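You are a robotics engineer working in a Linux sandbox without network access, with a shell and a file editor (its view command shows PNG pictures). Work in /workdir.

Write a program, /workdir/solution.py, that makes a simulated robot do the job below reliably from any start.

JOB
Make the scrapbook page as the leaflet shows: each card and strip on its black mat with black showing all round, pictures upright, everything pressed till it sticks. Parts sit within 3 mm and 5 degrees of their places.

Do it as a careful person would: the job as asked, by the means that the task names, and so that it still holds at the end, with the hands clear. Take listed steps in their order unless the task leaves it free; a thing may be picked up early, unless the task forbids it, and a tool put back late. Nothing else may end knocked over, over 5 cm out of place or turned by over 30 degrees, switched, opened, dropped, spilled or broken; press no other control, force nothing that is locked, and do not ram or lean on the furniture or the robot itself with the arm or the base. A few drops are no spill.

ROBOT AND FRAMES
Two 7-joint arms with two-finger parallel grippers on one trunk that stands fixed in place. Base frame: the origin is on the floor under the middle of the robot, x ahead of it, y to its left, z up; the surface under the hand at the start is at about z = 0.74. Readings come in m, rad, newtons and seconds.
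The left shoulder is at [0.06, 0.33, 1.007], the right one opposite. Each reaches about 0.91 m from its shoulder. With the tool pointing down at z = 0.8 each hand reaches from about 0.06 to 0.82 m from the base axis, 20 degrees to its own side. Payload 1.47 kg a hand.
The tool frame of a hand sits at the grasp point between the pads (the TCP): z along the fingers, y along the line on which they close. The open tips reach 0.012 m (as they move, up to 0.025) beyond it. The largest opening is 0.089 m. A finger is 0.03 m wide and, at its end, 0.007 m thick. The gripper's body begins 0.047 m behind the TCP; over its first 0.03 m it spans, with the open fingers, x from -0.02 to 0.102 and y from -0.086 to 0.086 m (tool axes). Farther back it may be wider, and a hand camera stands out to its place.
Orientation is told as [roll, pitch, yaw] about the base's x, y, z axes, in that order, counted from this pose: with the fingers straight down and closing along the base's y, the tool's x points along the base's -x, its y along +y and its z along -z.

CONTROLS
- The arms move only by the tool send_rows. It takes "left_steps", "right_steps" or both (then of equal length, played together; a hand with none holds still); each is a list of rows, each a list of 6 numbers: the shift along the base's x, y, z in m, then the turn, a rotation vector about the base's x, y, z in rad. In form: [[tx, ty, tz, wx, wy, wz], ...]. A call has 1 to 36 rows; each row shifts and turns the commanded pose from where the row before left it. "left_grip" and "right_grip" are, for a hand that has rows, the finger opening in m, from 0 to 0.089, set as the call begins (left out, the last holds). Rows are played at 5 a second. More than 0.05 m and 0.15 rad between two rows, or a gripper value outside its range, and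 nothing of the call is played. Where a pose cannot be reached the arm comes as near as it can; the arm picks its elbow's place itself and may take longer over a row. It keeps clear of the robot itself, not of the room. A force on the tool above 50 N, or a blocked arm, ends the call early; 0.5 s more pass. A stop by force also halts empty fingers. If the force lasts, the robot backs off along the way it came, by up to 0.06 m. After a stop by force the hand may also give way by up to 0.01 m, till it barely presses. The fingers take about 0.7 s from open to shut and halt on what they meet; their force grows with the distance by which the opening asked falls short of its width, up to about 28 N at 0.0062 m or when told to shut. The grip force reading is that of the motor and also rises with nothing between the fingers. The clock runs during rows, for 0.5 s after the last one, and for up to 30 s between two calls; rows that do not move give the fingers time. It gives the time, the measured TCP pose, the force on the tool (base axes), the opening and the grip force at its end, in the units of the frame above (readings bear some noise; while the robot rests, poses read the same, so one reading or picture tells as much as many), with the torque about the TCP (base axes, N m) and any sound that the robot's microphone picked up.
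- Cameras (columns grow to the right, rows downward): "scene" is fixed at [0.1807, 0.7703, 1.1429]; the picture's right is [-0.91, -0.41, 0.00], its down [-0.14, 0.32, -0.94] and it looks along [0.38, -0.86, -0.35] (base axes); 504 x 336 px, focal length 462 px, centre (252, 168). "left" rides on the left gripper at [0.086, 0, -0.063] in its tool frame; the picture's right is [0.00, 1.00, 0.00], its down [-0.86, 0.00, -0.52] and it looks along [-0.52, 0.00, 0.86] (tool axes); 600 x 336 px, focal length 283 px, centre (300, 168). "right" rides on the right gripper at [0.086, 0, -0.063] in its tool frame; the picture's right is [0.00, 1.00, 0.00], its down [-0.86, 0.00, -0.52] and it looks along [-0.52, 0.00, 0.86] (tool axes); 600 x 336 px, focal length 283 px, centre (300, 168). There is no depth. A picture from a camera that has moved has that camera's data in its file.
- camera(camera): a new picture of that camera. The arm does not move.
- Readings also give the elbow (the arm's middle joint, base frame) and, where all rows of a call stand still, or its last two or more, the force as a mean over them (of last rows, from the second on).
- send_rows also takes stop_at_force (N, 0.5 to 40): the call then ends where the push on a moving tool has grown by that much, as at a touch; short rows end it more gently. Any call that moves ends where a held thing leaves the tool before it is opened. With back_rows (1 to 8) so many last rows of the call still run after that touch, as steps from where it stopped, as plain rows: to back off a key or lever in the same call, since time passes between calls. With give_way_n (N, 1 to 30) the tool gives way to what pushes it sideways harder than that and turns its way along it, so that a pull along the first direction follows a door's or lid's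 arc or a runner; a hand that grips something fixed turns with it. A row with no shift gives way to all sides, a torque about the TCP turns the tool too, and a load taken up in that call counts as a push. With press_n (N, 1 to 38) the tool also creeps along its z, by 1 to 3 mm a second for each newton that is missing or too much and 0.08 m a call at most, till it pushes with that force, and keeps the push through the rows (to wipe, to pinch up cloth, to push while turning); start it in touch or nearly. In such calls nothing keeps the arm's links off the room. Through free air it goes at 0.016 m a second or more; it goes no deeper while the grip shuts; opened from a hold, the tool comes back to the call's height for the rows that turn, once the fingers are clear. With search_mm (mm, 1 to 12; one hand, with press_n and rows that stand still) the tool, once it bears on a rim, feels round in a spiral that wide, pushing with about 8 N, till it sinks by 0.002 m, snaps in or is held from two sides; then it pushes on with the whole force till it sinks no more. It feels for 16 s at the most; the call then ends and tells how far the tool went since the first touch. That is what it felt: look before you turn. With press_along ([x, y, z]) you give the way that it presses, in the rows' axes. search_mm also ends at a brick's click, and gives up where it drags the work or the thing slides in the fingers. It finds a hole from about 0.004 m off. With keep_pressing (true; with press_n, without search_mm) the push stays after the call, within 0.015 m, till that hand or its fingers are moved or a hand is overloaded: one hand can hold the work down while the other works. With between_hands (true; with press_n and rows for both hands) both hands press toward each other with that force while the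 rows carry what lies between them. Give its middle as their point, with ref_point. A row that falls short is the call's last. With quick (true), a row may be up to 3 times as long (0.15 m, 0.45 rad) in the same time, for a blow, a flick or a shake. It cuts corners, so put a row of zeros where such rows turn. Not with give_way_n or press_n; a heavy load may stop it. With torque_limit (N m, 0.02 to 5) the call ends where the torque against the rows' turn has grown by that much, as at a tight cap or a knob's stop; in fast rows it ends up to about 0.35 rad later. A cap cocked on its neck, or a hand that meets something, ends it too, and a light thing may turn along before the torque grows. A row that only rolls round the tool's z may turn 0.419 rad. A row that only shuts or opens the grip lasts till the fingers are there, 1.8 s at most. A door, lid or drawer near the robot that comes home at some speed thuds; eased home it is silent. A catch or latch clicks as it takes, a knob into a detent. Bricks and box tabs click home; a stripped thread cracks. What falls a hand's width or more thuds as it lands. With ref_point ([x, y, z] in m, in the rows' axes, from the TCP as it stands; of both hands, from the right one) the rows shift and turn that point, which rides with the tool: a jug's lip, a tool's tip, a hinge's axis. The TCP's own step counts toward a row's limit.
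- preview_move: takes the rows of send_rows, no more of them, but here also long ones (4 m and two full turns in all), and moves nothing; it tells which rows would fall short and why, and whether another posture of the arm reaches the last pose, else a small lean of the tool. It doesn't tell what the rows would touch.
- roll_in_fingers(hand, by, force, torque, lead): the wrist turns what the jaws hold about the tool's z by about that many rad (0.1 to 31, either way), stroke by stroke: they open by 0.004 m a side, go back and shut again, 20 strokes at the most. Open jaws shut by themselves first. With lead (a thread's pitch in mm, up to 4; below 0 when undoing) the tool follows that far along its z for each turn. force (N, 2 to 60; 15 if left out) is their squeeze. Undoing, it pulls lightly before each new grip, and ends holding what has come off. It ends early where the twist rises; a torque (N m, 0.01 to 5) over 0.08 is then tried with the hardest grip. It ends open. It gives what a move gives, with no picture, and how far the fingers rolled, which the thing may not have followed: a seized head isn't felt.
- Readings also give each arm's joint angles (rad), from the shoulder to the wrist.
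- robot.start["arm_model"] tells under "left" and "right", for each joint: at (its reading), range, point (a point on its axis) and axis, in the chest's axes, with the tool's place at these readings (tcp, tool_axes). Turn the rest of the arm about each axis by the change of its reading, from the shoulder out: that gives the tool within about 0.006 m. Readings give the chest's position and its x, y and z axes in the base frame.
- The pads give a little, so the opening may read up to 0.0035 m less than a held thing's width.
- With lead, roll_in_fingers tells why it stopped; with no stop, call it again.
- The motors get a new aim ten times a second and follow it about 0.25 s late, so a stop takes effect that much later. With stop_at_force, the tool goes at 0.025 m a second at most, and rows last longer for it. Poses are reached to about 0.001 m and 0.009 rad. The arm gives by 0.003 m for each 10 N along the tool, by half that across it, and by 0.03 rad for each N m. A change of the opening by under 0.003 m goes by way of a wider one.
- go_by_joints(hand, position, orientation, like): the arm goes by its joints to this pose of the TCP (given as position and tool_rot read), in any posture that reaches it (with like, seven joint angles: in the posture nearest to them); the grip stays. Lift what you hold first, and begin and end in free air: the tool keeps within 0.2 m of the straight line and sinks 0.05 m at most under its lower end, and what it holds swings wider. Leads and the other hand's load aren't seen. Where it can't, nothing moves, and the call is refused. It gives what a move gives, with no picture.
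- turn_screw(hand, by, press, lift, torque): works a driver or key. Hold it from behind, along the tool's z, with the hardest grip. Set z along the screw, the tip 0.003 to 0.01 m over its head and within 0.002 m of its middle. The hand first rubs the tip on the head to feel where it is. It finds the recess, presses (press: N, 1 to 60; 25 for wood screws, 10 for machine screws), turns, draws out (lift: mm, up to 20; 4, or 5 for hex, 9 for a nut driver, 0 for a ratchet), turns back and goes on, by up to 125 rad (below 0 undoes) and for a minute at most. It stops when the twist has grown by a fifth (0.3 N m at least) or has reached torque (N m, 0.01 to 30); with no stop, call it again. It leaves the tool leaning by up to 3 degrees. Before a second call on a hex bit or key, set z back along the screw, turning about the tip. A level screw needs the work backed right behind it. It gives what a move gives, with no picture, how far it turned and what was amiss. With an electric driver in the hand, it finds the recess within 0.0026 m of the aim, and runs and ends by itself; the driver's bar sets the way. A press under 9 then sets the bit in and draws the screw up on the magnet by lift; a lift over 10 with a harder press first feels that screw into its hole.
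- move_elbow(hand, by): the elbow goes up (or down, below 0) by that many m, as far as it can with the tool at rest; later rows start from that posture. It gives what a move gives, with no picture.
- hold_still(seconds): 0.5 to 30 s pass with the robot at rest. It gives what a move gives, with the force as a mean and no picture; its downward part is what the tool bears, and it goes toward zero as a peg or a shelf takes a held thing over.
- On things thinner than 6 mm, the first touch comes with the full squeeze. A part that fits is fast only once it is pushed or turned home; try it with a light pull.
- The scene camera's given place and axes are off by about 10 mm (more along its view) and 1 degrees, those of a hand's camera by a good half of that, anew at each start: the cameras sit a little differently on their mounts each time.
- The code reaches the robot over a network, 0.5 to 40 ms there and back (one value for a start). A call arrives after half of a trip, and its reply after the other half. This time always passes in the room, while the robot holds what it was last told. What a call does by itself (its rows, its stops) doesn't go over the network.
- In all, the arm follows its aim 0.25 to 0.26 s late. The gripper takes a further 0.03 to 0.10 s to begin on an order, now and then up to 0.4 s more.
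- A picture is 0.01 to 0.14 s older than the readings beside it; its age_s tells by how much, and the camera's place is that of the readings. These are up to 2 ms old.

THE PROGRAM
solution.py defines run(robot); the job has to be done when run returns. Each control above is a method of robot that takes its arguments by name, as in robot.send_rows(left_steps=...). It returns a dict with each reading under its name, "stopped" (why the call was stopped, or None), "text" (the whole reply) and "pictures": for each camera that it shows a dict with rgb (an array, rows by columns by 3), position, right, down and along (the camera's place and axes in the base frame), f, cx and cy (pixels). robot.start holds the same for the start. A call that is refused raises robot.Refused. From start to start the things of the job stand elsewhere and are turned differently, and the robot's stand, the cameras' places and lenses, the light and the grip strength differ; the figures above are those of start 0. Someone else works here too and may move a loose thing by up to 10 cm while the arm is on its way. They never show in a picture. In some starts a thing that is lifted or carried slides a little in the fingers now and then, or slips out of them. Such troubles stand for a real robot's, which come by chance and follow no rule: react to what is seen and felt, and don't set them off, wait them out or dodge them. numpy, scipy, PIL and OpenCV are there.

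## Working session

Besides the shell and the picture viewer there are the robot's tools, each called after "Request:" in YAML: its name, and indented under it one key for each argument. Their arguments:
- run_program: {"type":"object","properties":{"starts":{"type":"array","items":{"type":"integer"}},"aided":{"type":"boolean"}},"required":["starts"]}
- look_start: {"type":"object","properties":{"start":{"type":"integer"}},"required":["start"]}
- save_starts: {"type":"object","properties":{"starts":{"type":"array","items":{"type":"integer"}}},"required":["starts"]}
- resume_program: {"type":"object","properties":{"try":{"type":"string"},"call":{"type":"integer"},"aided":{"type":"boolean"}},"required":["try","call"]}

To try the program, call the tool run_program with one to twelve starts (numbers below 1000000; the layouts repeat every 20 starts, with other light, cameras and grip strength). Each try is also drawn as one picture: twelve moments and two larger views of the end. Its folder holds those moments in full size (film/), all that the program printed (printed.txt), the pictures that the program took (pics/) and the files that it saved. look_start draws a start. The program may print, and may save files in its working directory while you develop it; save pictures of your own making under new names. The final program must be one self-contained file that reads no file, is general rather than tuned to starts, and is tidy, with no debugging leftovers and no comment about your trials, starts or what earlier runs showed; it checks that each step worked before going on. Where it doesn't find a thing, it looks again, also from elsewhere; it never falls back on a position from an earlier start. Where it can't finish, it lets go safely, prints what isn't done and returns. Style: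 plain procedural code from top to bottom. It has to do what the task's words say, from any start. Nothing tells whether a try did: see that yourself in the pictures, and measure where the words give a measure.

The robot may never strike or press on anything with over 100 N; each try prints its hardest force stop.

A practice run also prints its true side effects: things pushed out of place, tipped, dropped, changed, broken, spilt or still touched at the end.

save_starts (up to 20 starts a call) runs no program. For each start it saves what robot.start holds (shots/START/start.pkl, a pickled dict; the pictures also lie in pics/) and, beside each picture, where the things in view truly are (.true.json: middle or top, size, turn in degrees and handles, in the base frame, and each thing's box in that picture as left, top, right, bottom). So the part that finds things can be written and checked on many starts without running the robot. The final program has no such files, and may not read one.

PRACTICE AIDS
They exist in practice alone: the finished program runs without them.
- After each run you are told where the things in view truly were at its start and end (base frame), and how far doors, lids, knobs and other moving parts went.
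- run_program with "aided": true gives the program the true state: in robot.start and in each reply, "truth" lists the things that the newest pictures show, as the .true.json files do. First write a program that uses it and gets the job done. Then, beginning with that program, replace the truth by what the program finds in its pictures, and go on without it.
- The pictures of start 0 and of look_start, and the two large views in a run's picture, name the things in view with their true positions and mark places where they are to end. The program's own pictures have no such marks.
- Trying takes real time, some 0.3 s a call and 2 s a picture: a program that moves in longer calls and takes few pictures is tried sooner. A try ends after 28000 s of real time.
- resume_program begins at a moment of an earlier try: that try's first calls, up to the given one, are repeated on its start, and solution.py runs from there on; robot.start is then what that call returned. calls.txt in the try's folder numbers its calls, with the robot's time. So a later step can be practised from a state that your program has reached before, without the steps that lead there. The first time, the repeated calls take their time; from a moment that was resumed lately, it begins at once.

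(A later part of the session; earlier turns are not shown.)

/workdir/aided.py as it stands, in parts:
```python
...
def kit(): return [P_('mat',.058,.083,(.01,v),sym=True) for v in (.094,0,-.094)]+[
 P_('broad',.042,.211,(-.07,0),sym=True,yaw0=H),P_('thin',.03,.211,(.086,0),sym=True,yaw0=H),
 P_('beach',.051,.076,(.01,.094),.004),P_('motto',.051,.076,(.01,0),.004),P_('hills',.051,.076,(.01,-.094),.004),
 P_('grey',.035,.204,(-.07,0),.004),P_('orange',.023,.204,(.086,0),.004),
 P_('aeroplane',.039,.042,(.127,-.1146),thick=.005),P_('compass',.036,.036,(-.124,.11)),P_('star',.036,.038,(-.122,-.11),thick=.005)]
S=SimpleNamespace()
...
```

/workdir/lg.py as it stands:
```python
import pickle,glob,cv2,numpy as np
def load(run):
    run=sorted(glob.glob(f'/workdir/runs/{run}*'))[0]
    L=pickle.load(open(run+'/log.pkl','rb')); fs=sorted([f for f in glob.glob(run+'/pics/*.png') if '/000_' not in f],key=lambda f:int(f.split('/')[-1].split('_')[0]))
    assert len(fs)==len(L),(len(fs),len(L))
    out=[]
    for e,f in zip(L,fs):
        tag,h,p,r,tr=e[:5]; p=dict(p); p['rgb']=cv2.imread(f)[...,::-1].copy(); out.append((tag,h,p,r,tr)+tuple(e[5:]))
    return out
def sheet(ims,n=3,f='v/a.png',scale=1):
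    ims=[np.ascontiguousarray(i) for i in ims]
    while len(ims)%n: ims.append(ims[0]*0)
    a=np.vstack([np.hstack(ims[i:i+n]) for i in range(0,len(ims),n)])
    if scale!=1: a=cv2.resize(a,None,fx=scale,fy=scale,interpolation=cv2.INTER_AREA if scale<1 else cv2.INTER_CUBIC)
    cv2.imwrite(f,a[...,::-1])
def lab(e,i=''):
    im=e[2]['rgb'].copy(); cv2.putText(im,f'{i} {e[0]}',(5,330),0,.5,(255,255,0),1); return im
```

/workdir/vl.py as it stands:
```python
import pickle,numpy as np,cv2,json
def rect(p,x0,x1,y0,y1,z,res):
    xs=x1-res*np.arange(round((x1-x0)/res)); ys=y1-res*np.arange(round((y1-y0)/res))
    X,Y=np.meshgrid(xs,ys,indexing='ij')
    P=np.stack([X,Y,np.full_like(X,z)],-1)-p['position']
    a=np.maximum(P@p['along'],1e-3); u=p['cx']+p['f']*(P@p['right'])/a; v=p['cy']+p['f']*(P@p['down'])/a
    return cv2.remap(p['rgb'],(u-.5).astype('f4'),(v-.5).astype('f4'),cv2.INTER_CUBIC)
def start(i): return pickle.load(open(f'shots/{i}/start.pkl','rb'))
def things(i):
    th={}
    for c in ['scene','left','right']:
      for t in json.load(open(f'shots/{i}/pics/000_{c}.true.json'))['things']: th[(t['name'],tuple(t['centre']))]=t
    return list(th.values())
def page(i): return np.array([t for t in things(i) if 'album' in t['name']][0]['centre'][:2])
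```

View /workdir/v/b.png

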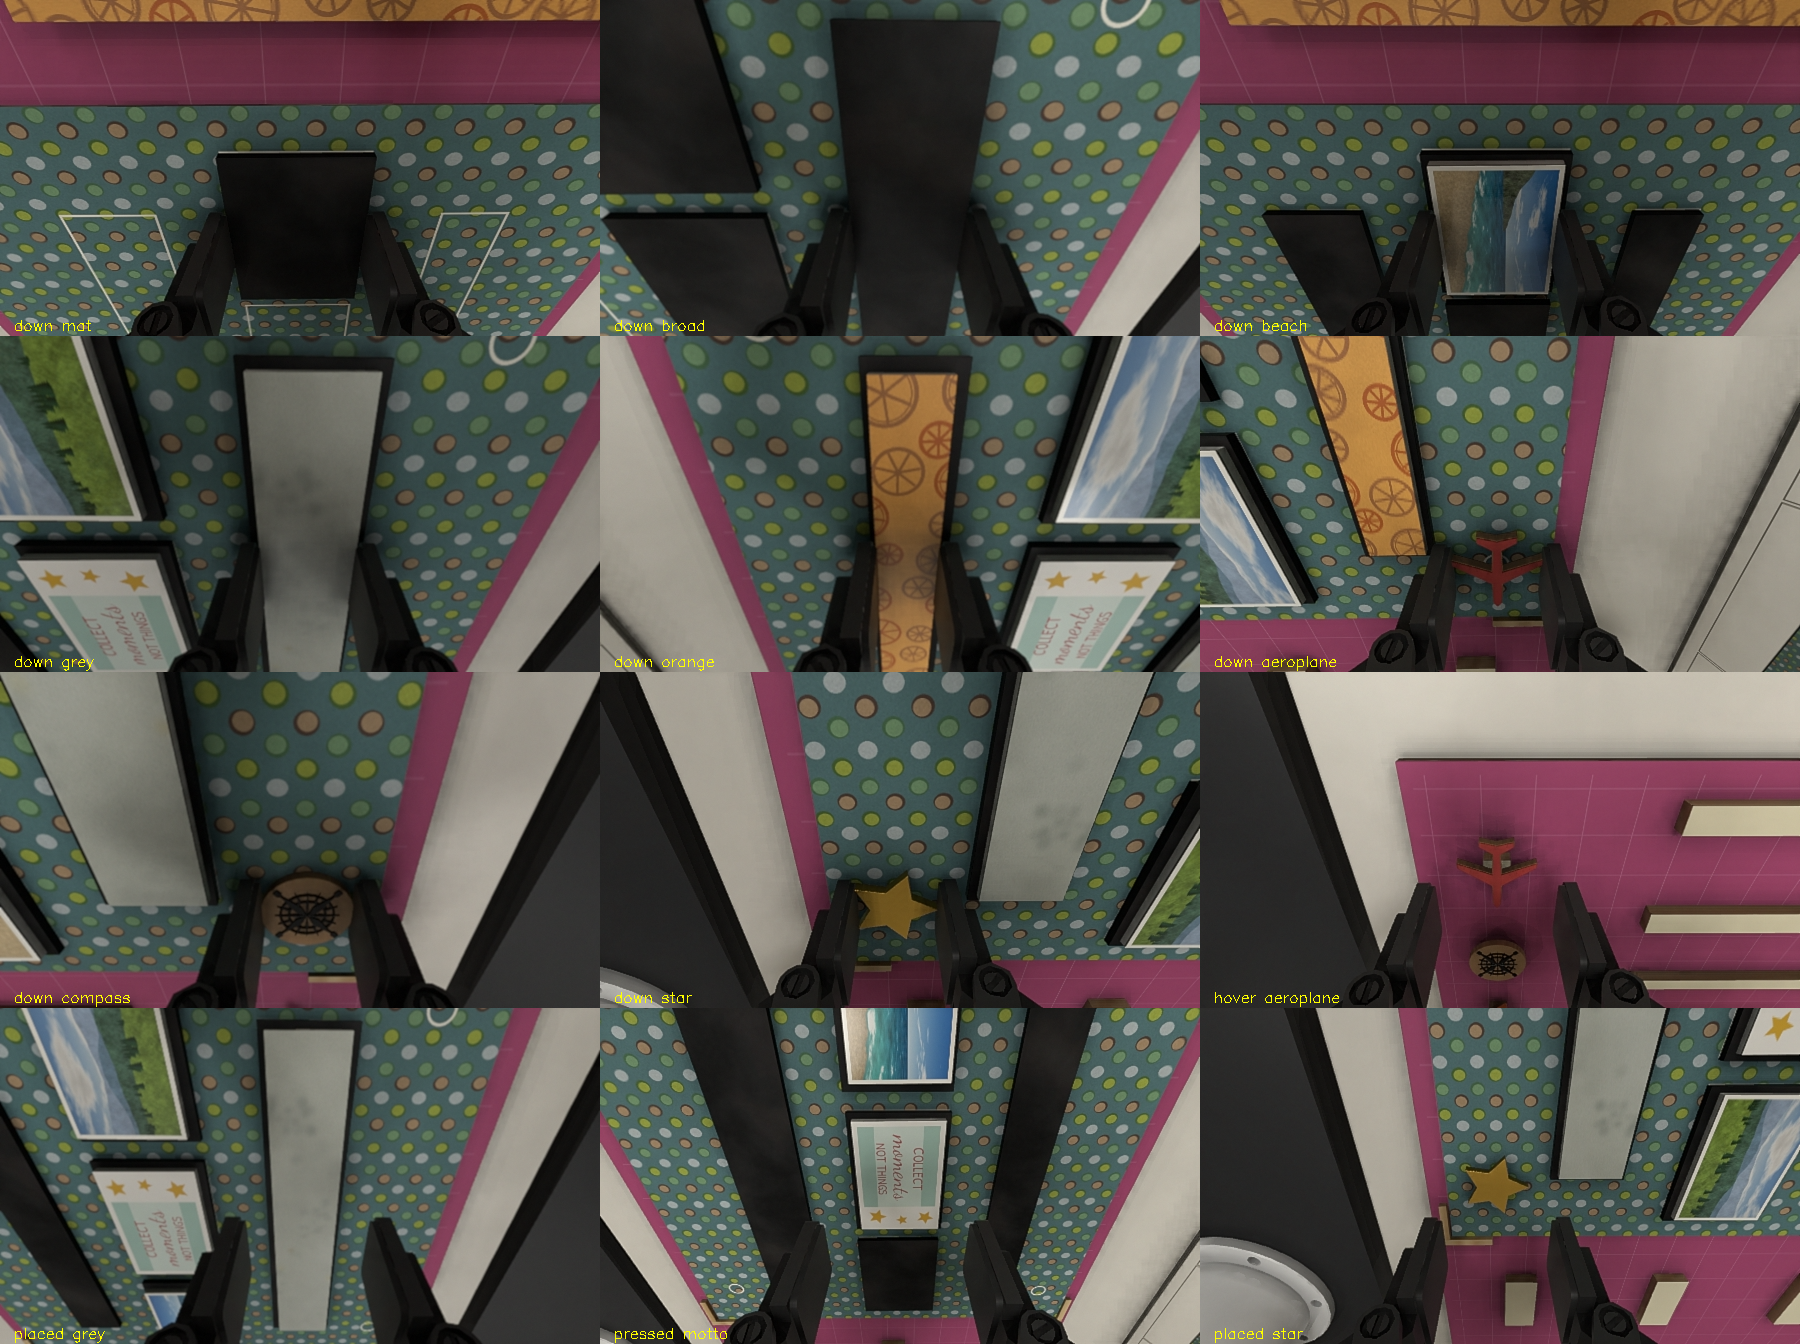

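```bash
cd /workdir; mkdir -p src; cat > src/a_head.py <<'EOF'
"""Make the scrapbook page of the leaflet.

The program finds the page, calibrates both hand cameras on it, and then takes the parts in the leaflet's order:
find, pick, measure over the place, set down, check, press, check again.

A pose is [x, y, z, roll, pitch, yaw] in the base frame.  On the page, u points to the top of the page and v to its
left.  A part's own axes are u and v as it lies on the finished page, with z = 0 at its underside.
"""
from types import SimpleNamespace

import cv2
import numpy as np
from scipy import ndimage
from scipy.optimize import least_squares
from scipy.spatial.transform import Rotation

QUARTER = np.pi / 2

# ---------------------------------------------------------------- the kit and the leaflet (metres)

PAGE_SIZE = 0.305
BOARD_SIZE = (0.33, 0.80)
PAGE_OVER_TABLE = 0.008
BOARD_UNDER_PAGE = 0.002
RISER_OVER_PAGE = 0.006
TABLE_Z = 0.74
# The white guide boxes printed on the page: u, v, width, length.
GUIDES = [(0.086, 0, 0.028, 0.209), (-0.070, 0, 0.040, 0.209)] + [(0.010, v, 0.056, 0.081) for v in (0.094, 0, -0.094)]
EOF
cat > src/c_geometry.py <<'EOF'

# ---------------------------------------------------------------- geometry

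def wrap(angle, period=2 * np.pi):
    return (angle + period / 2) % period - period / 2


def axes_of(pose):
    return Rotation.from_euler('xyz', pose[3:]).as_matrix()


def to_world(pose, points):
    return points @ axes_of(pose).T + pose[:3]


def compose(outer, inner):
    """The pose in the base frame of what has the pose `inner` in the frame `outer`."""
    return np.r_[to_world(outer, inner[:3]), Rotation.from_matrix(axes_of(outer) @ axes_of(inner)).as_euler('xyz')]


def relative(outer, pose):
    """The same pose, told in the frame `outer`."""
    back = axes_of(outer).T
    return np.r_[back @ (pose[:3] - outer[:3]), Rotation.from_matrix(back @ axes_of(pose)).as_euler('xyz')]


def level(x, y, z, yaw=0.0):
    return np.array([x, y, z, 0, 0, yaw], float)


def flat(points, z=0.0):
    """Points of a plane, given their height."""
    return np.concatenate([points, np.broadcast_to(z, points.shape[:-1])[..., None]], -1)


def pieces(outline, length):
    """Cut an anticlockwise outline into pieces: their middles, half vectors along them and outward normals."""
    middles, halves = [], []
    for a, b in zip(outline, np.roll(outline, -1, 0)):
        count = max(1, round(np.linalg.norm(b - a) / length))
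        middles += [a + (b - a) * (k + 0.5) / count for k in range(count)]
        halves += [(b - a) / count / 2] * count
    halves = np.array(halves)
    normals = halves[:, ::-1] * [1, -1] / np.linalg.norm(halves, axis=1, keepdims=True)
    return flat(np.array(middles)), flat(halves), flat(normals)


def box(width, length):
    return np.array([[1, 1], [-1, 1], [-1, -1], [1, -1]]) * [width / 2, length / 2]


def grid(half_u, half_v, step):
    """Points of a level patch, laid out as a picture whose rows run along u and whose columns run along v."""
    u, v = (step * np.arange(-round(half / step), round(half / step) + 1) for half in (half_u, half_v))
    return flat(np.stack(np.meshgrid(u, v, indexing='ij'), -1))


# ---------------------------------------------------------------- cameras

def make_view(picture, mount):
    """A picture with its camera, corrected by the mount's error: shift, turn and the lens's scale."""
    axes = Rotation.from_matrix(np.stack([picture['right'], picture['down'], picture['along']], 1)).as_matrix()
    return SimpleNamespace(rgb=picture['rgb'], origin=picture['position'] + axes @ mount[:3],
                           axes=axes @ Rotation.from_rotvec(mount[3:6]).as_matrix(), focus=picture['f'] * (1 + mount[6]),
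                           centre=np.array([picture['cx'], picture['cy']]) - 0.5,
                           clear=np.ones(picture['rgb'].shape[:2], np.float32))


def project(view, points):
    seen = (points - view.origin) @ view.axes
    return view.centre + view.focus * seen[..., :2] / np.maximum(seen[..., 2:], 1e-3)


def sample(view, image, points):
    """The image's values at points of the room, and whether each point is in clear view."""
    pixels = np.clip(project(view, points), -9, 9999).astype(np.float32).reshape(-1, points.shape[-2], 2)
    values = cv2.remap(image, pixels, None, cv2.INTER_LINEAR, borderMode=cv2.BORDER_REPLICATE)
    clear = cv2.remap(view.clear, pixels, None, cv2.INTER_LINEAR) > 0.99
    return values.reshape(points.shape[:-1] + image.shape[2:]), clear.reshape(points.shape[:-1])


def colour_map(view, kind):
    """A map that is high on things of this kind; its steps hardly change with light and shade."""
    logs = np.log(view.rgb.astype(np.float32) + 12)
    red, green, blue = np.moveaxis(logs, -1, 0)
    return {'dark': -logs.max(-1), 'light': logs.min(-1), 'warm': (red + green) / 2 - blue, 'teal': green - red}[kind]


def peak_offset(before, at, after):
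    return 0.5 * (before - after) / np.minimum(before - 2 * at + after, -1e-9)


def find_edges(view, kind, pose, outline_pieces, reach, ridge=False):
    """Look across each piece of an outline for its edge (or line).

    Gives the marks found (model points, their pixels, the pixel directions in which they count) and how many
    pieces were in view.
    """
    middles, halves, normals = outline_pieces
    step = 0.5 * np.median(np.linalg.norm(to_world(pose, middles) - view.origin, axis=1)) / view.focus
    across = step * np.arange(-int(reach / step) - 4, int(reach / step) + 5)
    along = np.linspace(-0.8, 0.8, 7)
    points = middles[:, None, None] + along[:, None, None] * halves[:, None, None] + across[:, None] * normals[:, None, None]
    values, clear = sample(view, colour_map(view, kind), to_world(pose, points))
    profiles = np.percentile(values, 70 if kind == 'dark' else 30, axis=1)
    strength = -ndimage.gaussian_filter1d(profiles, 2.5 if ridge else 1.8, order=2 if ridge else 1)[:, 3:-3]
    strength *= 15 if ridge else 4.5
    inner = strength[:, 1:-1]
    peaks = (inner >= strength[:, :-2]) & (inner > strength[:, 2:]) & (inner > 0.08)
    peaks &= inner >= (1.0 if ridge or kind == 'teal' else 0.5) * np.where(peaks, inner, 0).max(1, keepdims=True)
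    visible = clear.all((1, 2))
    rows = np.flatnonzero(visible & peaks.any(1))
    first = peaks[rows].argmax(1) + 1
    offsets = across[first + 3] + step * peak_offset(*(strength[rows, first + k] for k in (-1, 0, 1)))
    found = middles[rows] + offsets[:, None] * normals[rows]
    pixels = project(view, to_world(pose, found))
    tangents = project(view, to_world(pose, found + 0.1 * halves[rows])) - pixels
    directions = tangents[:, ::-1] * [1, -1] / np.linalg.norm(tangents, axis=1, keepdims=True)
    return np.c_[middles[rows], pixels, directions], visible.sum()


def misfit(view, pose, marks):
    """How many pixels each mark lies from where the pose puts it."""
    return ((project(view, to_world(pose, marks[:, :3])) - marks[:, 3:5]) * marks[:, 5:]).sum(1)


def robust_fit(residuals, start, expected, spread, scale):
    """Fit numbers to marks, passing over marks more than `scale` pixels out; each is known beforehand to `spread`."""
    def costs(change):
        errors = residuals(expected + change * spread) / scale
        return np.r_[np.sign(errors) * np.sqrt(np.log1p(errors ** 2)), change]
    return expected + spread * least_squares(costs, (start - expected) / spread, xtol=1e-4, ftol=1e-4).x
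EOF
cat > src/d_page.py <<'EOF'

# ---------------------------------------------------------------- seeing the page

MOSAIC_STEP = 0.0005
MOSAIC = grid(0.165, 0.165, MOSAIC_STEP)


def spot_page(views, z):
    """The page's rough pose: a teal square amid the pink board.  None if the views do not show it."""
    step = 0.006
    origin = level(0.5, 0, z)
    points = to_world(origin, grid(0.7, 0.85, step))
    evidence = 0
    for view in views:
        teal, clear = sample(view, cv2.blur(colour_map(view, 'teal'), (5, 5)), points)
        evidence = evidence + clear[..., None] * np.dstack([teal > 0.1, teal < -0.4]).astype(np.float32)
    evidence = np.minimum(evidence, 1)
    patch = grid(0.35, 0.45, step)
    best, pose = 0.2 * (PAGE_SIZE / step) ** 2, None
    for yaw in np.radians(np.arange(-30, 31, 2)):
        uv = np.abs(to_world(level(0, 0, 0, -yaw), patch)[..., :2])
        page, board = (uv < PAGE_SIZE / 2).all(-1), (uv < np.array(BOARD_SIZE) / 2).all(-1)
        template = np.dstack([np.where(page, 1, -1), np.where(board & ~page, 1, -1)]).astype(np.float32)
        scores = cv2.matchTemplate(evidence, template, cv2.TM_CCORR)
        if scores.max() > best:
            corner = np.unravel_index(scores.argmax(), scores.shape)
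            best, pose = scores.max(), level(*points[corner[0] + len(patch) // 2, corner[1] + patch.shape[1] // 2], yaw)
    return pose


def page_marks(view, page, reach):
    """Marks on the page's border and, once the page is nearly in register, on its white guide boxes."""
    marks = [find_edges(view, 'teal', page, pieces(box(PAGE_SIZE, PAGE_SIZE), 0.02), reach)[0]]
    if reach <= 0.005:
        for u, v, width, length in GUIDES:
            marks.append(find_edges(view, 'light', page, pieces(box(width, length) + [u, v], 0.02), reach, True)[0])
    return np.concatenate(marks)


def register_page(view, page, spread):
    """Bring a rough page pose into register with one view."""
    rough = page
    for reach in (0.018, 0.01, 0.005, 0.003):
        marks = page_marks(view, page, reach)
        page = robust_fit(lambda pose: misfit(view, pose, marks), page, rough, spread, reach * 300)
    return page


def calibrate(pictures, page):
    """Find a hand camera's mounting error and the page's pose from several pictures; the page's height is known."""
    spread = np.array([0.01] * 3 + [0.015] * 3 + [0.002] + [0.03, 0.03, 1e-5, 0.002, 0.002, 0.05])
    expected = guess = np.r_[np.zeros(7), page]
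    views = [make_view(picture, guess[:7]) for picture in pictures]
    rough = [spot_page([view], page[2]) for view in views]
    poses = [register_page(view, page if pose is None else pose, np.array([0.02] * 3 + [0.02] * 3))
             for view, pose in zip(views, rough)]
    for scale in (2.0, 0.5, 0.3):
        marks = [page_marks(view, pose, 0.003) for view, pose in zip(views, poses)]

        def residuals(numbers):
            return np.concatenate([misfit(make_view(picture, numbers[:7]), numbers[7:], found)
                                   for picture, found in zip(pictures, marks)])
        guess = robust_fit(residuals, guess, expected, spread, scale)
        views, poses = [make_view(picture, guess[:7]) for picture in pictures], [guess[7:]] * len(pictures)
    good = (np.abs(residuals(guess)) < 1).sum() > 50 * len(pictures)
    return guess[:7], guess[7:], good


def dots_of(view, page):
    """The page's dot pattern as this view shows it, laid out on the mosaic; not a number where it is hidden."""
    logs, clear = sample(view, np.log(view.rgb.astype(np.float32) + 20), to_world(page, MOSAIC))
    dots = cv2.GaussianBlur(logs, (0, 0), 1.2) - cv2.GaussianBlur(logs, (0, 0), 8)
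    dots[~clear | (np.abs(MOSAIC).max(-1) > PAGE_SIZE / 2 + 0.008)] = np.nan
    return dots


def learn_mosaic(views, page):
    """The bare page's dot pattern, put together from several views."""
    layers = np.array([dots_of(view, register_page(view, page, np.array([0.001] * 3 + [0.003] * 3))) for view in views])
    return np.nansum(layers, 0) / np.maximum((~np.isnan(layers)).sum(0), 1).astype(np.float32)


def track_page(view, page, mosaic):
    """The page's exact pose in a close view, from tiles of its dot pattern.  None if too few tiles agree."""
    dots = dots_of(view, page)
    hidden, dots = np.isnan(dots[..., 0]), np.nan_to_num(dots)
    half, slack = 24, 11
    places = range(half + slack, len(mosaic) - half - slack, 20)
    marks = []
    for row in places:
        for column in places:
            tile = np.s_[row - half:row + half + 1, column - half:column + half + 1]
            if hidden[tile].any():
                continue
            window = mosaic[row - half - slack:row + half + slack + 1, column - half - slack:column + half + slack + 1]
            scores = cv2.matchTemplate(window, dots[tile], cv2.TM_CCOEFF_NORMED)
            a, b = np.unravel_index(scores.argmax(), scores.shape)
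            if scores[a, b] > 0.75 and 0 < min(a, b) and max(a, b) < 2 * slack:
                shift = [a - slack + peak_offset(*scores[a - 1:a + 2, b]), b - slack + peak_offset(*scores[a, b - 1:b + 2]), 0]
                point, pixel = MOSAIC[row, column] + MOSAIC_STEP * np.array(shift), project(view, to_world(page, MOSAIC[row, column]))
                marks += [np.r_[point, pixel, 1, 0], np.r_[point, pixel, 0, 1]]
    if len(marks) < 20:
        return None
    marks = np.array(marks)
    for scale in (3.0, 0.5):
        page = robust_fit(lambda pose: misfit(view, pose, marks), page, page, np.array([0.003, 0.003, 0.001, 0.002, 0.002, 0.01]), scale)
    return page if (np.abs(misfit(view, page, marks)) < 1).mean() > 0.6 else None
EOF
cat > t1.py <<'EOF'
import time,sys
from lg import *
for f in ('a_head','c_geometry','d_page'): exec(open(f'src/{f}.py').read())
import vl
np.set_printoptions(precision=1,suppress=True,linewidth=170)
if sys.argv[1]=='spot':
  for i in range(20):
    s=vl.start(i); t=time.time(); p=spot_page([make_view(s['pictures'][h],np.zeros(7)) for h in ('left','right')],.748)
    print(i,None if p is None else ((p[:2]-vl.page(i))*1000,round(np.degrees(p[5]))),'%.1f'%(time.time()-t),end=' | ')
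else:
  CAL={}
  for run in ['016']+['017_start%d'%i for i in (0,1,3,7,8,15)]:
    L=load(run); P=[t for t in L[0][4] if 'album' in t['name']][0]['centre']
    for h in ('left','right'):
        ps=[e[2] for e in L if e[0]=='cal' and e[1]==h]; t=time.time()
        m,pg,good=calibrate(ps,level(P[0]+.01,P[1]-.01,.748)); CAL[run,h]=(m,pg)
        r=[misfit(make_view(p,m),pg,page_marks(make_view(p,m),pg,.003)) for p in ps]
        print(run,h,good,m*1000,(pg-level(*P[:2],.748))*1000,[(len(x),round(float(np.median(abs(x))),2)) for x in r],'%.1f'%(time.time()-t))
  pickle.dump(CAL,open('cal.pkl','wb'))
EOF
python3 t1.py spot; python3 t1.py cal
```

```text
0 (array([-2.,  0.]), 0) 0.5 | 1 (array([-6., -4.]), 0) 0.4 | 2 (array([0., 2.]), 0) 0.4 | 3 (array([ -2., -10.]), -2) 0.5 | 4 (array([ 6., -2.]), 0) 0.4 | 5 (array([ 0., -4.]), 0) 0.4 | 6 (array([0., 0.]), 0) 0.4 | 7 (array([-2.,  0.]), 0) 0.4 | 8 (array([114.,   0.]), 0) 0.5 | 9 (array([4., 2.]), 0) 0.4 | 10 (array([6., 0.]), 0) 0.4 | 11 (array([ 4., -4.]), 0) 0.4 | 12 (array([-4.,  6.]), 0) 0.4 | 13 (array([  6., -10.]), 0) 0.4 | 14 (array([10.,  0.]), 0) 0.5 | 15 (array([ 2., -2.]), 0) 0.5 | 16 (array([-10.,  -6.]), 0) 0.5 | 17 (array([0., 0.]), 0) 0.4 | 18 (array([-2., -2.]), 0) 0.5 | 19 (array([ 0., -6.]), 0) 0.4 | 016 left True [-5.4 -0.6  3.1 -3.7 -0.3 -2.1 -0.8] [ 0.7 -0.4 -0.   0.7  0.8  0.5] [(121, 0.09), (126, 0.11), (119, 0.11), (86, 0.19)] 8.1
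016 right True [ -3.9  -0.7  -9.8 -15.4  -3.7   2.2  -0.2] [-1.1 -0.2 -0.   0.9 -0.1 -1.8] [(119, 0.07), (124, 0.12), (121, 0.14), (85, 0.09)] 7.9
017_start0 left True [-0.6 -5.2 -5.  -0.2  6.3 -0.8 -3.6] [-0.2  1.   0.  -0.2 -0.4  3.4] [(124, 0.11), (123, 0.18), (124, 0.1), (94, 0.12)] 8.1
017_start0 right True [ 4.7 -1.4 -1.5 -8.  -1.7 -2.3 -1.8] [ 1.   0.  -0.  -0.5 -0.3  2.5] [(121, 0.1), (124, 0.09), (120, 0.1), (86, 0.13)] 7.7
017_start1 left True [-3.5  1.7  8.  -7.2  6.2 -0.8 -2.4] [ 0.7 -0.2  0.  -0.1 -1.1 -1.6] [(122, 0.09), (124, 0.12), (114, 0.1), (84, 0.15)] 8.5
017_start1 right True [ 0.4 -0.1 -7.4 -1.   6.5  2.9 -2.8] [-0.9 -0.4  0.   0.8 -1.   4.7] [(119, 0.08), (123, 0.11), (120, 0.13), (90, 0.11)] 8.3
017_start3 left True [  5.   -2.1  -1.1  12.8  14.5 -12.2  -0.9] [ 0.2  1.   0.  -1.1  0.1 -0.8] [(123, 0.11), (125, 0.11), (126, 0.12), (89, 0.09)] 6.8
017_start3 right True [ 0.5  3.4 -0.4 -3.2 -0.7 -5.8 -1.7] [ 0.7 -1.  -0.  -1.4  0.1  1.9] [(120, 0.12), (120, 0.1), (117, 0.07), (84, 0.11)] 7.0
017_start7 left True [-6.  -0.5  8.8  3.4  1.7 -1.7 -7.1] [-0.1 -0.2  0.   0.9 -2.3  5. ] [(123, 0.1), (126, 0.15), (118, 0.1), (86, 0.27)] 6.7
017_start7 right True [-1.4  5.1 -4.6 -0.4  3.1 11.6  3.3] [ 0.   1.3 -0.   0.7 -1.6 -2.1] [(117, 0.11), (121, 0.12), (117, 0.29), (83, 0.19)] 6.2
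017_start8 left True [  1.8  -1.8 -13.7  -4.9  -9.4  -0.5  -1.5] [-0.7  0.3 -0.  -0.  -0.2  2. ] [(119, 0.1), (124, 0.12), (123, 0.09), (95, 0.1)] 6.8
017_start8 right True [-0.6 -5.1 -0.8 -2.7  4.2 13.2  0. ] [ 0.4  0.8 -0.   0.9 -0.1 -2.5] [(123, 0.09), (126, 0.1), (124, 0.1), (90, 0.09)] 6.3
017_start15 left True [ 4.7 -0.3  2.1 -2.  -7.9  0.7 -0.2] [-0.4 -0.6  0.  -1.4 -0.9  2.3] [(121, 0.08), (126, 0.13), (124, 0.11), (86, 0.13)] 6.5
017_start15 right True [ 0.9 -1.5  0.5  4.4  8.1 13.8 -0.5] [ 0.1  1.   0.  -0.7 -0.9 -1.5] [(123, 0.1), (123, 0.08), (120, 0.1), (86, 0.11)] 7.0
```

```bash
cd /workdir; cat > t2.py <<'EOF'
from lg import *
for f in ('a_head','c_geometry','d_page'): exec(open(f'src/{f}.py').read())
CAL=pickle.load(open('cal.pkl','rb'))
ims=[]
for run in ('017_start1','017_start15'):
  L=load(run); T=[e[0] for e in L]
  for name,uv,z in (('aeroplane',(-.12,.345),.759),('star',(-.12,.205),.759),('compass',(-.12,.275),.758)):
    e=L[T.index('look '+name)]; m,pg=CAL[run,e[1]]; v=make_view(e[2],m)
    G=grid(.028,.028,.0001)[::-1,::-1]
    px=project(v,G+[pg[0]+uv[0],pg[1]+uv[1],z]).astype('f4'); im=cv2.remap(v.rgb,px,None,cv2.INTER_CUBIC)
    im=np.clip(im*1.5,0,255).astype('u1')
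    for k in range(30,561,50): im[k,::4]=255; im[::4,k]=255
    ims.append(im)
sheet(ims)
EOF
python3 t2.py
```

```text
(no output)
```

View /workdir/v/a.png

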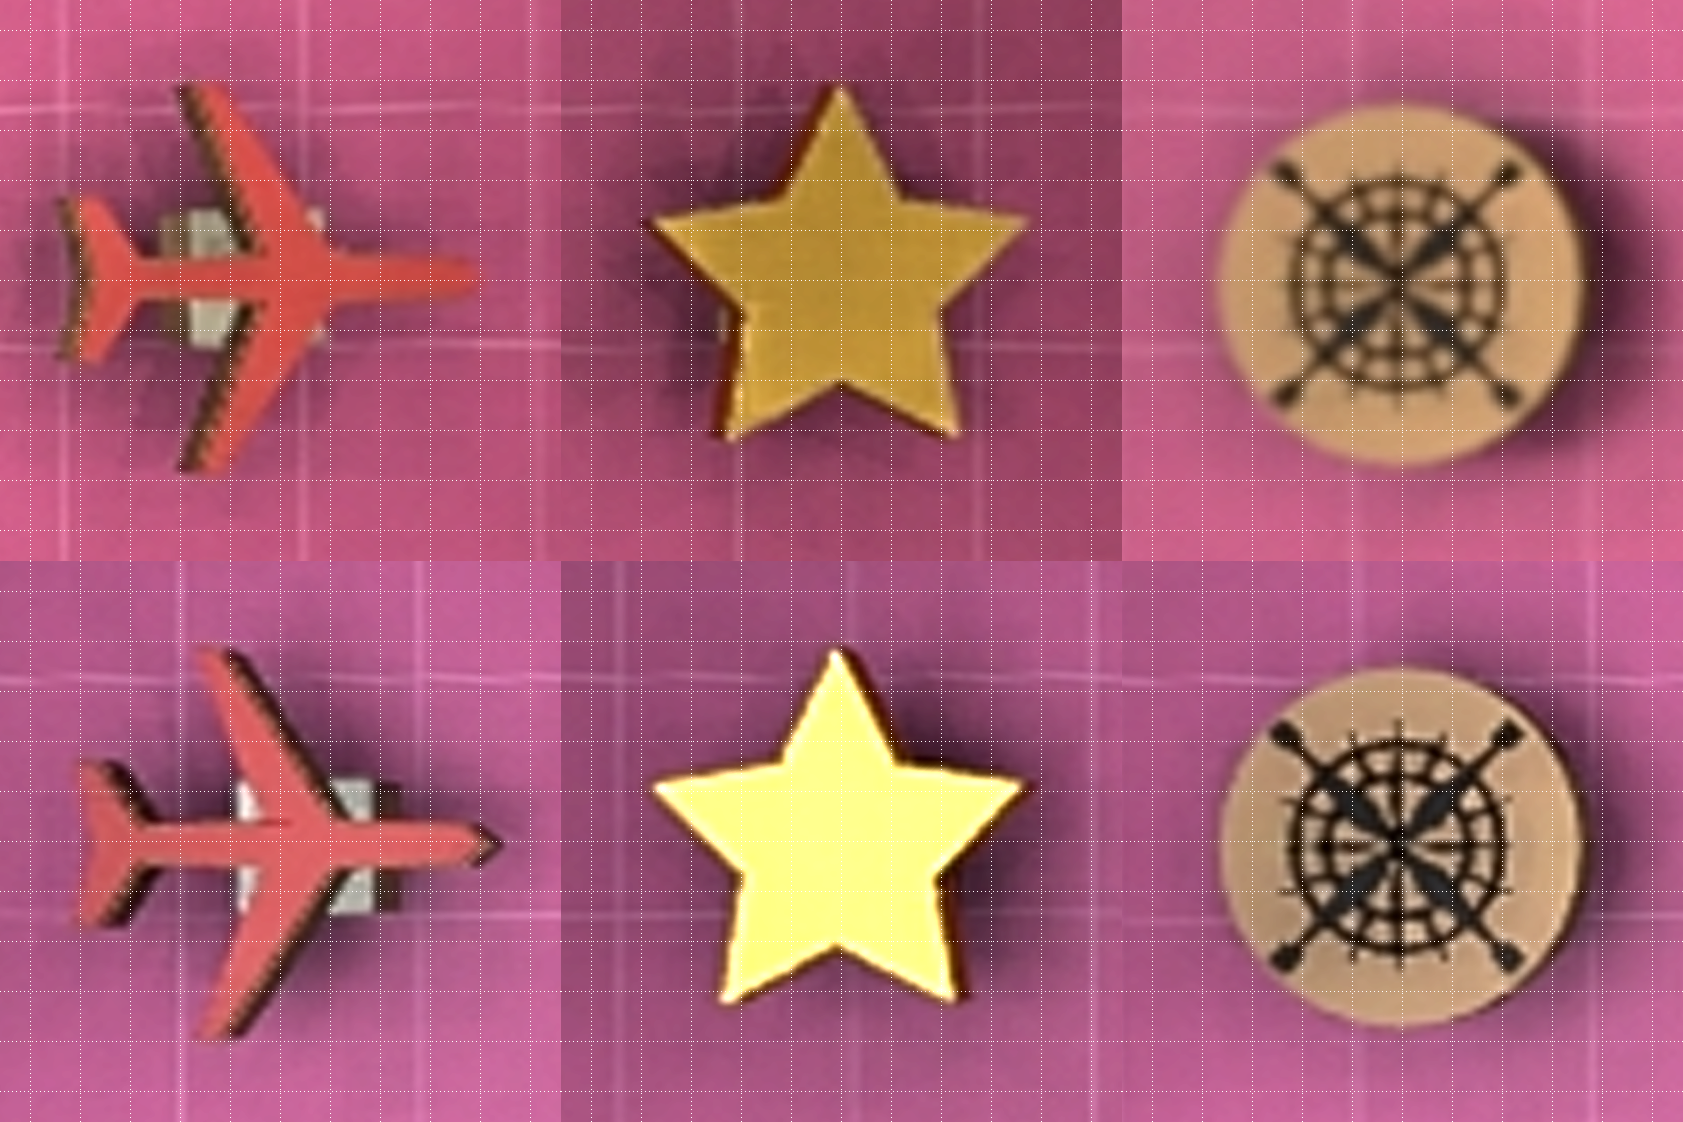

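```bash
cd /workdir; ls; ls src runs; cat src/a_head.py; cat src/c_geometry.py
```

```text
aided.py
an0.py
an1.py
an2.py
an3.py
an4.py
cal.pkl
dots.pkl
lg.py
lib0.py
page.npy
pics
runs
sh.sh
shots
solution.py
src
start0
t1.py
t2.py
v
vl.py
runs:
002_start18
003_start18
004_start13
005_start15
005_start4
005_start9
006_start12
007_start12
008_start12
009_start12
010_start12
011_start12
012_start12
013_start12
014_start12
015_start12
016_start12
017_start0
017_start1
017_start15
017_start3
017_start7
017_start8

src:
a_head.py
c_geometry.py
d_page.py
"""Make the scrapbook page of the leaflet.

The program finds the page, calibrates both hand cameras on it, and then takes the parts in the leaflet's order:
find, pick, measure over the place, set down, check, press, check again.

A pose is [x, y, z, roll, pitch, yaw] in the base frame.  On the page, u points to the top of the page and v to its
left.  A part's own axes are u and v as it lies on the finished page, with z = 0 at its underside.
"""
from types import SimpleNamespace

import cv2
import numpy as np
from scipy import ndimage
from scipy.optimize import least_squares
from scipy.spatial.transform import Rotation

QUARTER = np.pi / 2

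# ---------------------------------------------------------------- the kit and the leaflet (metres)

PAGE_SIZE = 0.305
BOARD_SIZE = (0.33, 0.80)
PAGE_OVER_TABLE = 0.008
BOARD_UNDER_PAGE = 0.002
RISER_OVER_PAGE = 0.006
TABLE_Z = 0.74
# The white guide boxes printed on the page: u, v, width, length.
GUIDES = [(0.086, 0, 0.028, 0.209), (-0.070, 0, 0.040, 0.209)] + [(0.010, v, 0.056, 0.081) for v in (0.094, 0, -0.094)]

# ---------------------------------------------------------------- geometry

def wrap(angle, period=2 * np.pi):
    return (angle + period / 2) % period - period / 2


def axes_of(pose):
    return Rotation.from_euler('xyz', pose[3:]).as_matrix()


def to_world(pose, points):
    return points @ axes_of(pose).T + pose[:3]


def compose(outer, inner):
    """The pose in the base frame of what has the pose `inner` in the frame `outer`."""
    return np.r_[to_world(outer, inner[:3]), Rotation.from_matrix(axes_of(outer) @ axes_of(inner)).as_euler('xyz')]


def relative(outer, pose):
    """The same pose, told in the frame `outer`."""
    back = axes_of(outer).T
    return np.r_[back @ (pose[:3] - outer[:3]), Rotation.from_matrix(back @ axes_of(pose)).as_euler('xyz')]


def level(x, y, z, yaw=0.0):
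    return np.array([x, y, z, 0, 0, yaw], float)


def flat(points, z=0.0):
    """Points of a plane, given their height."""
    return np.concatenate([points, np.broadcast_to(z, points.shape[:-1])[..., None]], -1)


def pieces(outline, length):
    """Cut an anticlockwise outline into pieces: their middles, half vectors along them and outward normals."""
    middles, halves = [], []
    for a, b in zip(outline, np.roll(outline, -1, 0)):
        count = max(1, round(np.linalg.norm(b - a) / length))
        middles += [a + (b - a) * (k + 0.5) / count for k in range(count)]
        halves += [(b - a) / count / 2] * count
    halves = np.array(halves)
    normals = halves[:, ::-1] * [1, -1] / np.linalg.norm(halves, axis=1, keepdims=True)
    return flat(np.array(middles)), flat(halves), flat(normals)


def box(width, length):
    return np.array([[1, 1], [-1, 1], [-1, -1], [1, -1]]) * [width / 2, length / 2]


def grid(half_u, half_v, step):
    """Points of a level patch, laid out as a picture whose rows run along u and whose columns run along v."""
    u, v = (step * np.arange(-round(half / step), round(half / step) + 1) for half in (half_u, half_v))
    return flat(np.stack(np.meshgrid(u, v, indexing='ij'), -1))


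# ---------------------------------------------------------------- cameras

def make_view(picture, mount):
    """A picture with its camera, corrected by the mount's error: shift, turn and the lens's scale."""
    axes = Rotation.from_matrix(np.stack([picture['right'], picture['down'], picture['along']], 1)).as_matrix()
    return SimpleNamespace(rgb=picture['rgb'], origin=picture['position'] + axes @ mount[:3],
                           axes=axes @ Rotation.from_rotvec(mount[3:6]).as_matrix(), focus=picture['f'] * (1 + mount[6]),
                           centre=np.array([picture['cx'], picture['cy']]) - 0.5,
                           clear=np.ones(picture['rgb'].shape[:2], np.float32))


def project(view, points):
    seen = (points - view.origin) @ view.axes
    return view.centre + view.focus * seen[..., :2] / np.maximum(seen[..., 2:], 1e-3)


def sample(view, image, points):
    """The image's values at points of the room, and whether each point is in clear view."""
    pixels = np.clip(project(view, points), -9, 9999).astype(np.float32).reshape(-1, points.shape[-2], 2)
    values = cv2.remap(image, pixels, None, cv2.INTER_LINEAR, borderMode=cv2.BORDER_REPLICATE)
    clear = cv2.remap(view.clear, pixels, None, cv2.INTER_LINEAR) > 0.99
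    return values.reshape(points.shape[:-1] + image.shape[2:]), clear.reshape(points.shape[:-1])


def colour_map(view, kind):
    """A map that is high on things of this kind; its steps hardly change with light and shade."""
    logs = np.log(view.rgb.astype(np.float32) + 12)
    red, green, blue = np.moveaxis(logs, -1, 0)
    return {'dark': -logs.max(-1), 'light': logs.min(-1), 'warm': (red + green) / 2 - blue, 'teal': green - red}[kind]


def peak_offset(before, at, after):
    return 0.5 * (before - after) / np.minimum(before - 2 * at + after, -1e-9)


def find_edges(view, kind, pose, outline_pieces, reach, ridge=False):
    """Look across each piece of an outline for its edge (or line).

    Gives the marks found (model points, their pixels, the pixel directions in which they count) and how many
    pieces were in view.
    """
    middles, halves, normals = outline_pieces
    step = 0.5 * np.median(np.linalg.norm(to_world(pose, middles) - view.origin, axis=1)) / view.focus
    across = step * np.arange(-int(reach / step) - 4, int(reach / step) + 5)
    along = np.linspace(-0.8, 0.8, 7)
    points = middles[:, None, None] + along[:, None, None] * halves[:, None, None] + across[:, None] * normals[:, None, None]
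    values, clear = sample(view, colour_map(view, kind), to_world(pose, points))
    profiles = np.percentile(values, 70 if kind == 'dark' else 30, axis=1)
    strength = -ndimage.gaussian_filter1d(profiles, 2.5 if ridge else 1.8, order=2 if ridge else 1)[:, 3:-3]
    strength *= 15 if ridge else 4.5
    inner = strength[:, 1:-1]
    peaks = (inner >= strength[:, :-2]) & (inner > strength[:, 2:]) & (inner > 0.08)
    peaks &= inner >= (1.0 if ridge or kind == 'teal' else 0.5) * np.where(peaks, inner, 0).max(1, keepdims=True)
    visible = clear.all((1, 2))
    rows = np.flatnonzero(visible & peaks.any(1))
    first = peaks[rows].argmax(1) + 1
    offsets = across[first + 3] + step * peak_offset(*(strength[rows, first + k] for k in (-1, 0, 1)))
    found = middles[rows] + offsets[:, None] * normals[rows]
    pixels = project(view, to_world(pose, found))
    tangents = project(view, to_world(pose, found + 0.1 * halves[rows])) - pixels
    directions = tangents[:, ::-1] * [1, -1] / np.linalg.norm(tangents, axis=1, keepdims=True)
    return np.c_[middles[rows], pixels, directions], visible.sum()


def misfit(view, pose, marks):
    """How many pixels each mark lies from where the pose puts it."""
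    return ((project(view, to_world(pose, marks[:, :3])) - marks[:, 3:5]) * marks[:, 5:]).sum(1)


def robust_fit(residuals, start, expected, spread, scale):
    """Fit numbers to marks, passing over marks more than `scale` pixels out; each is known beforehand to `spread`."""
    def costs(change):
        errors = residuals(expected + change * spread) / scale
        return np.r_[np.sign(errors) * np.sqrt(np.log1p(errors ** 2)), change]
    return expected + spread * least_squares(costs, (start - expected) / spread, xtol=1e-4, ftol=1e-4).x
```

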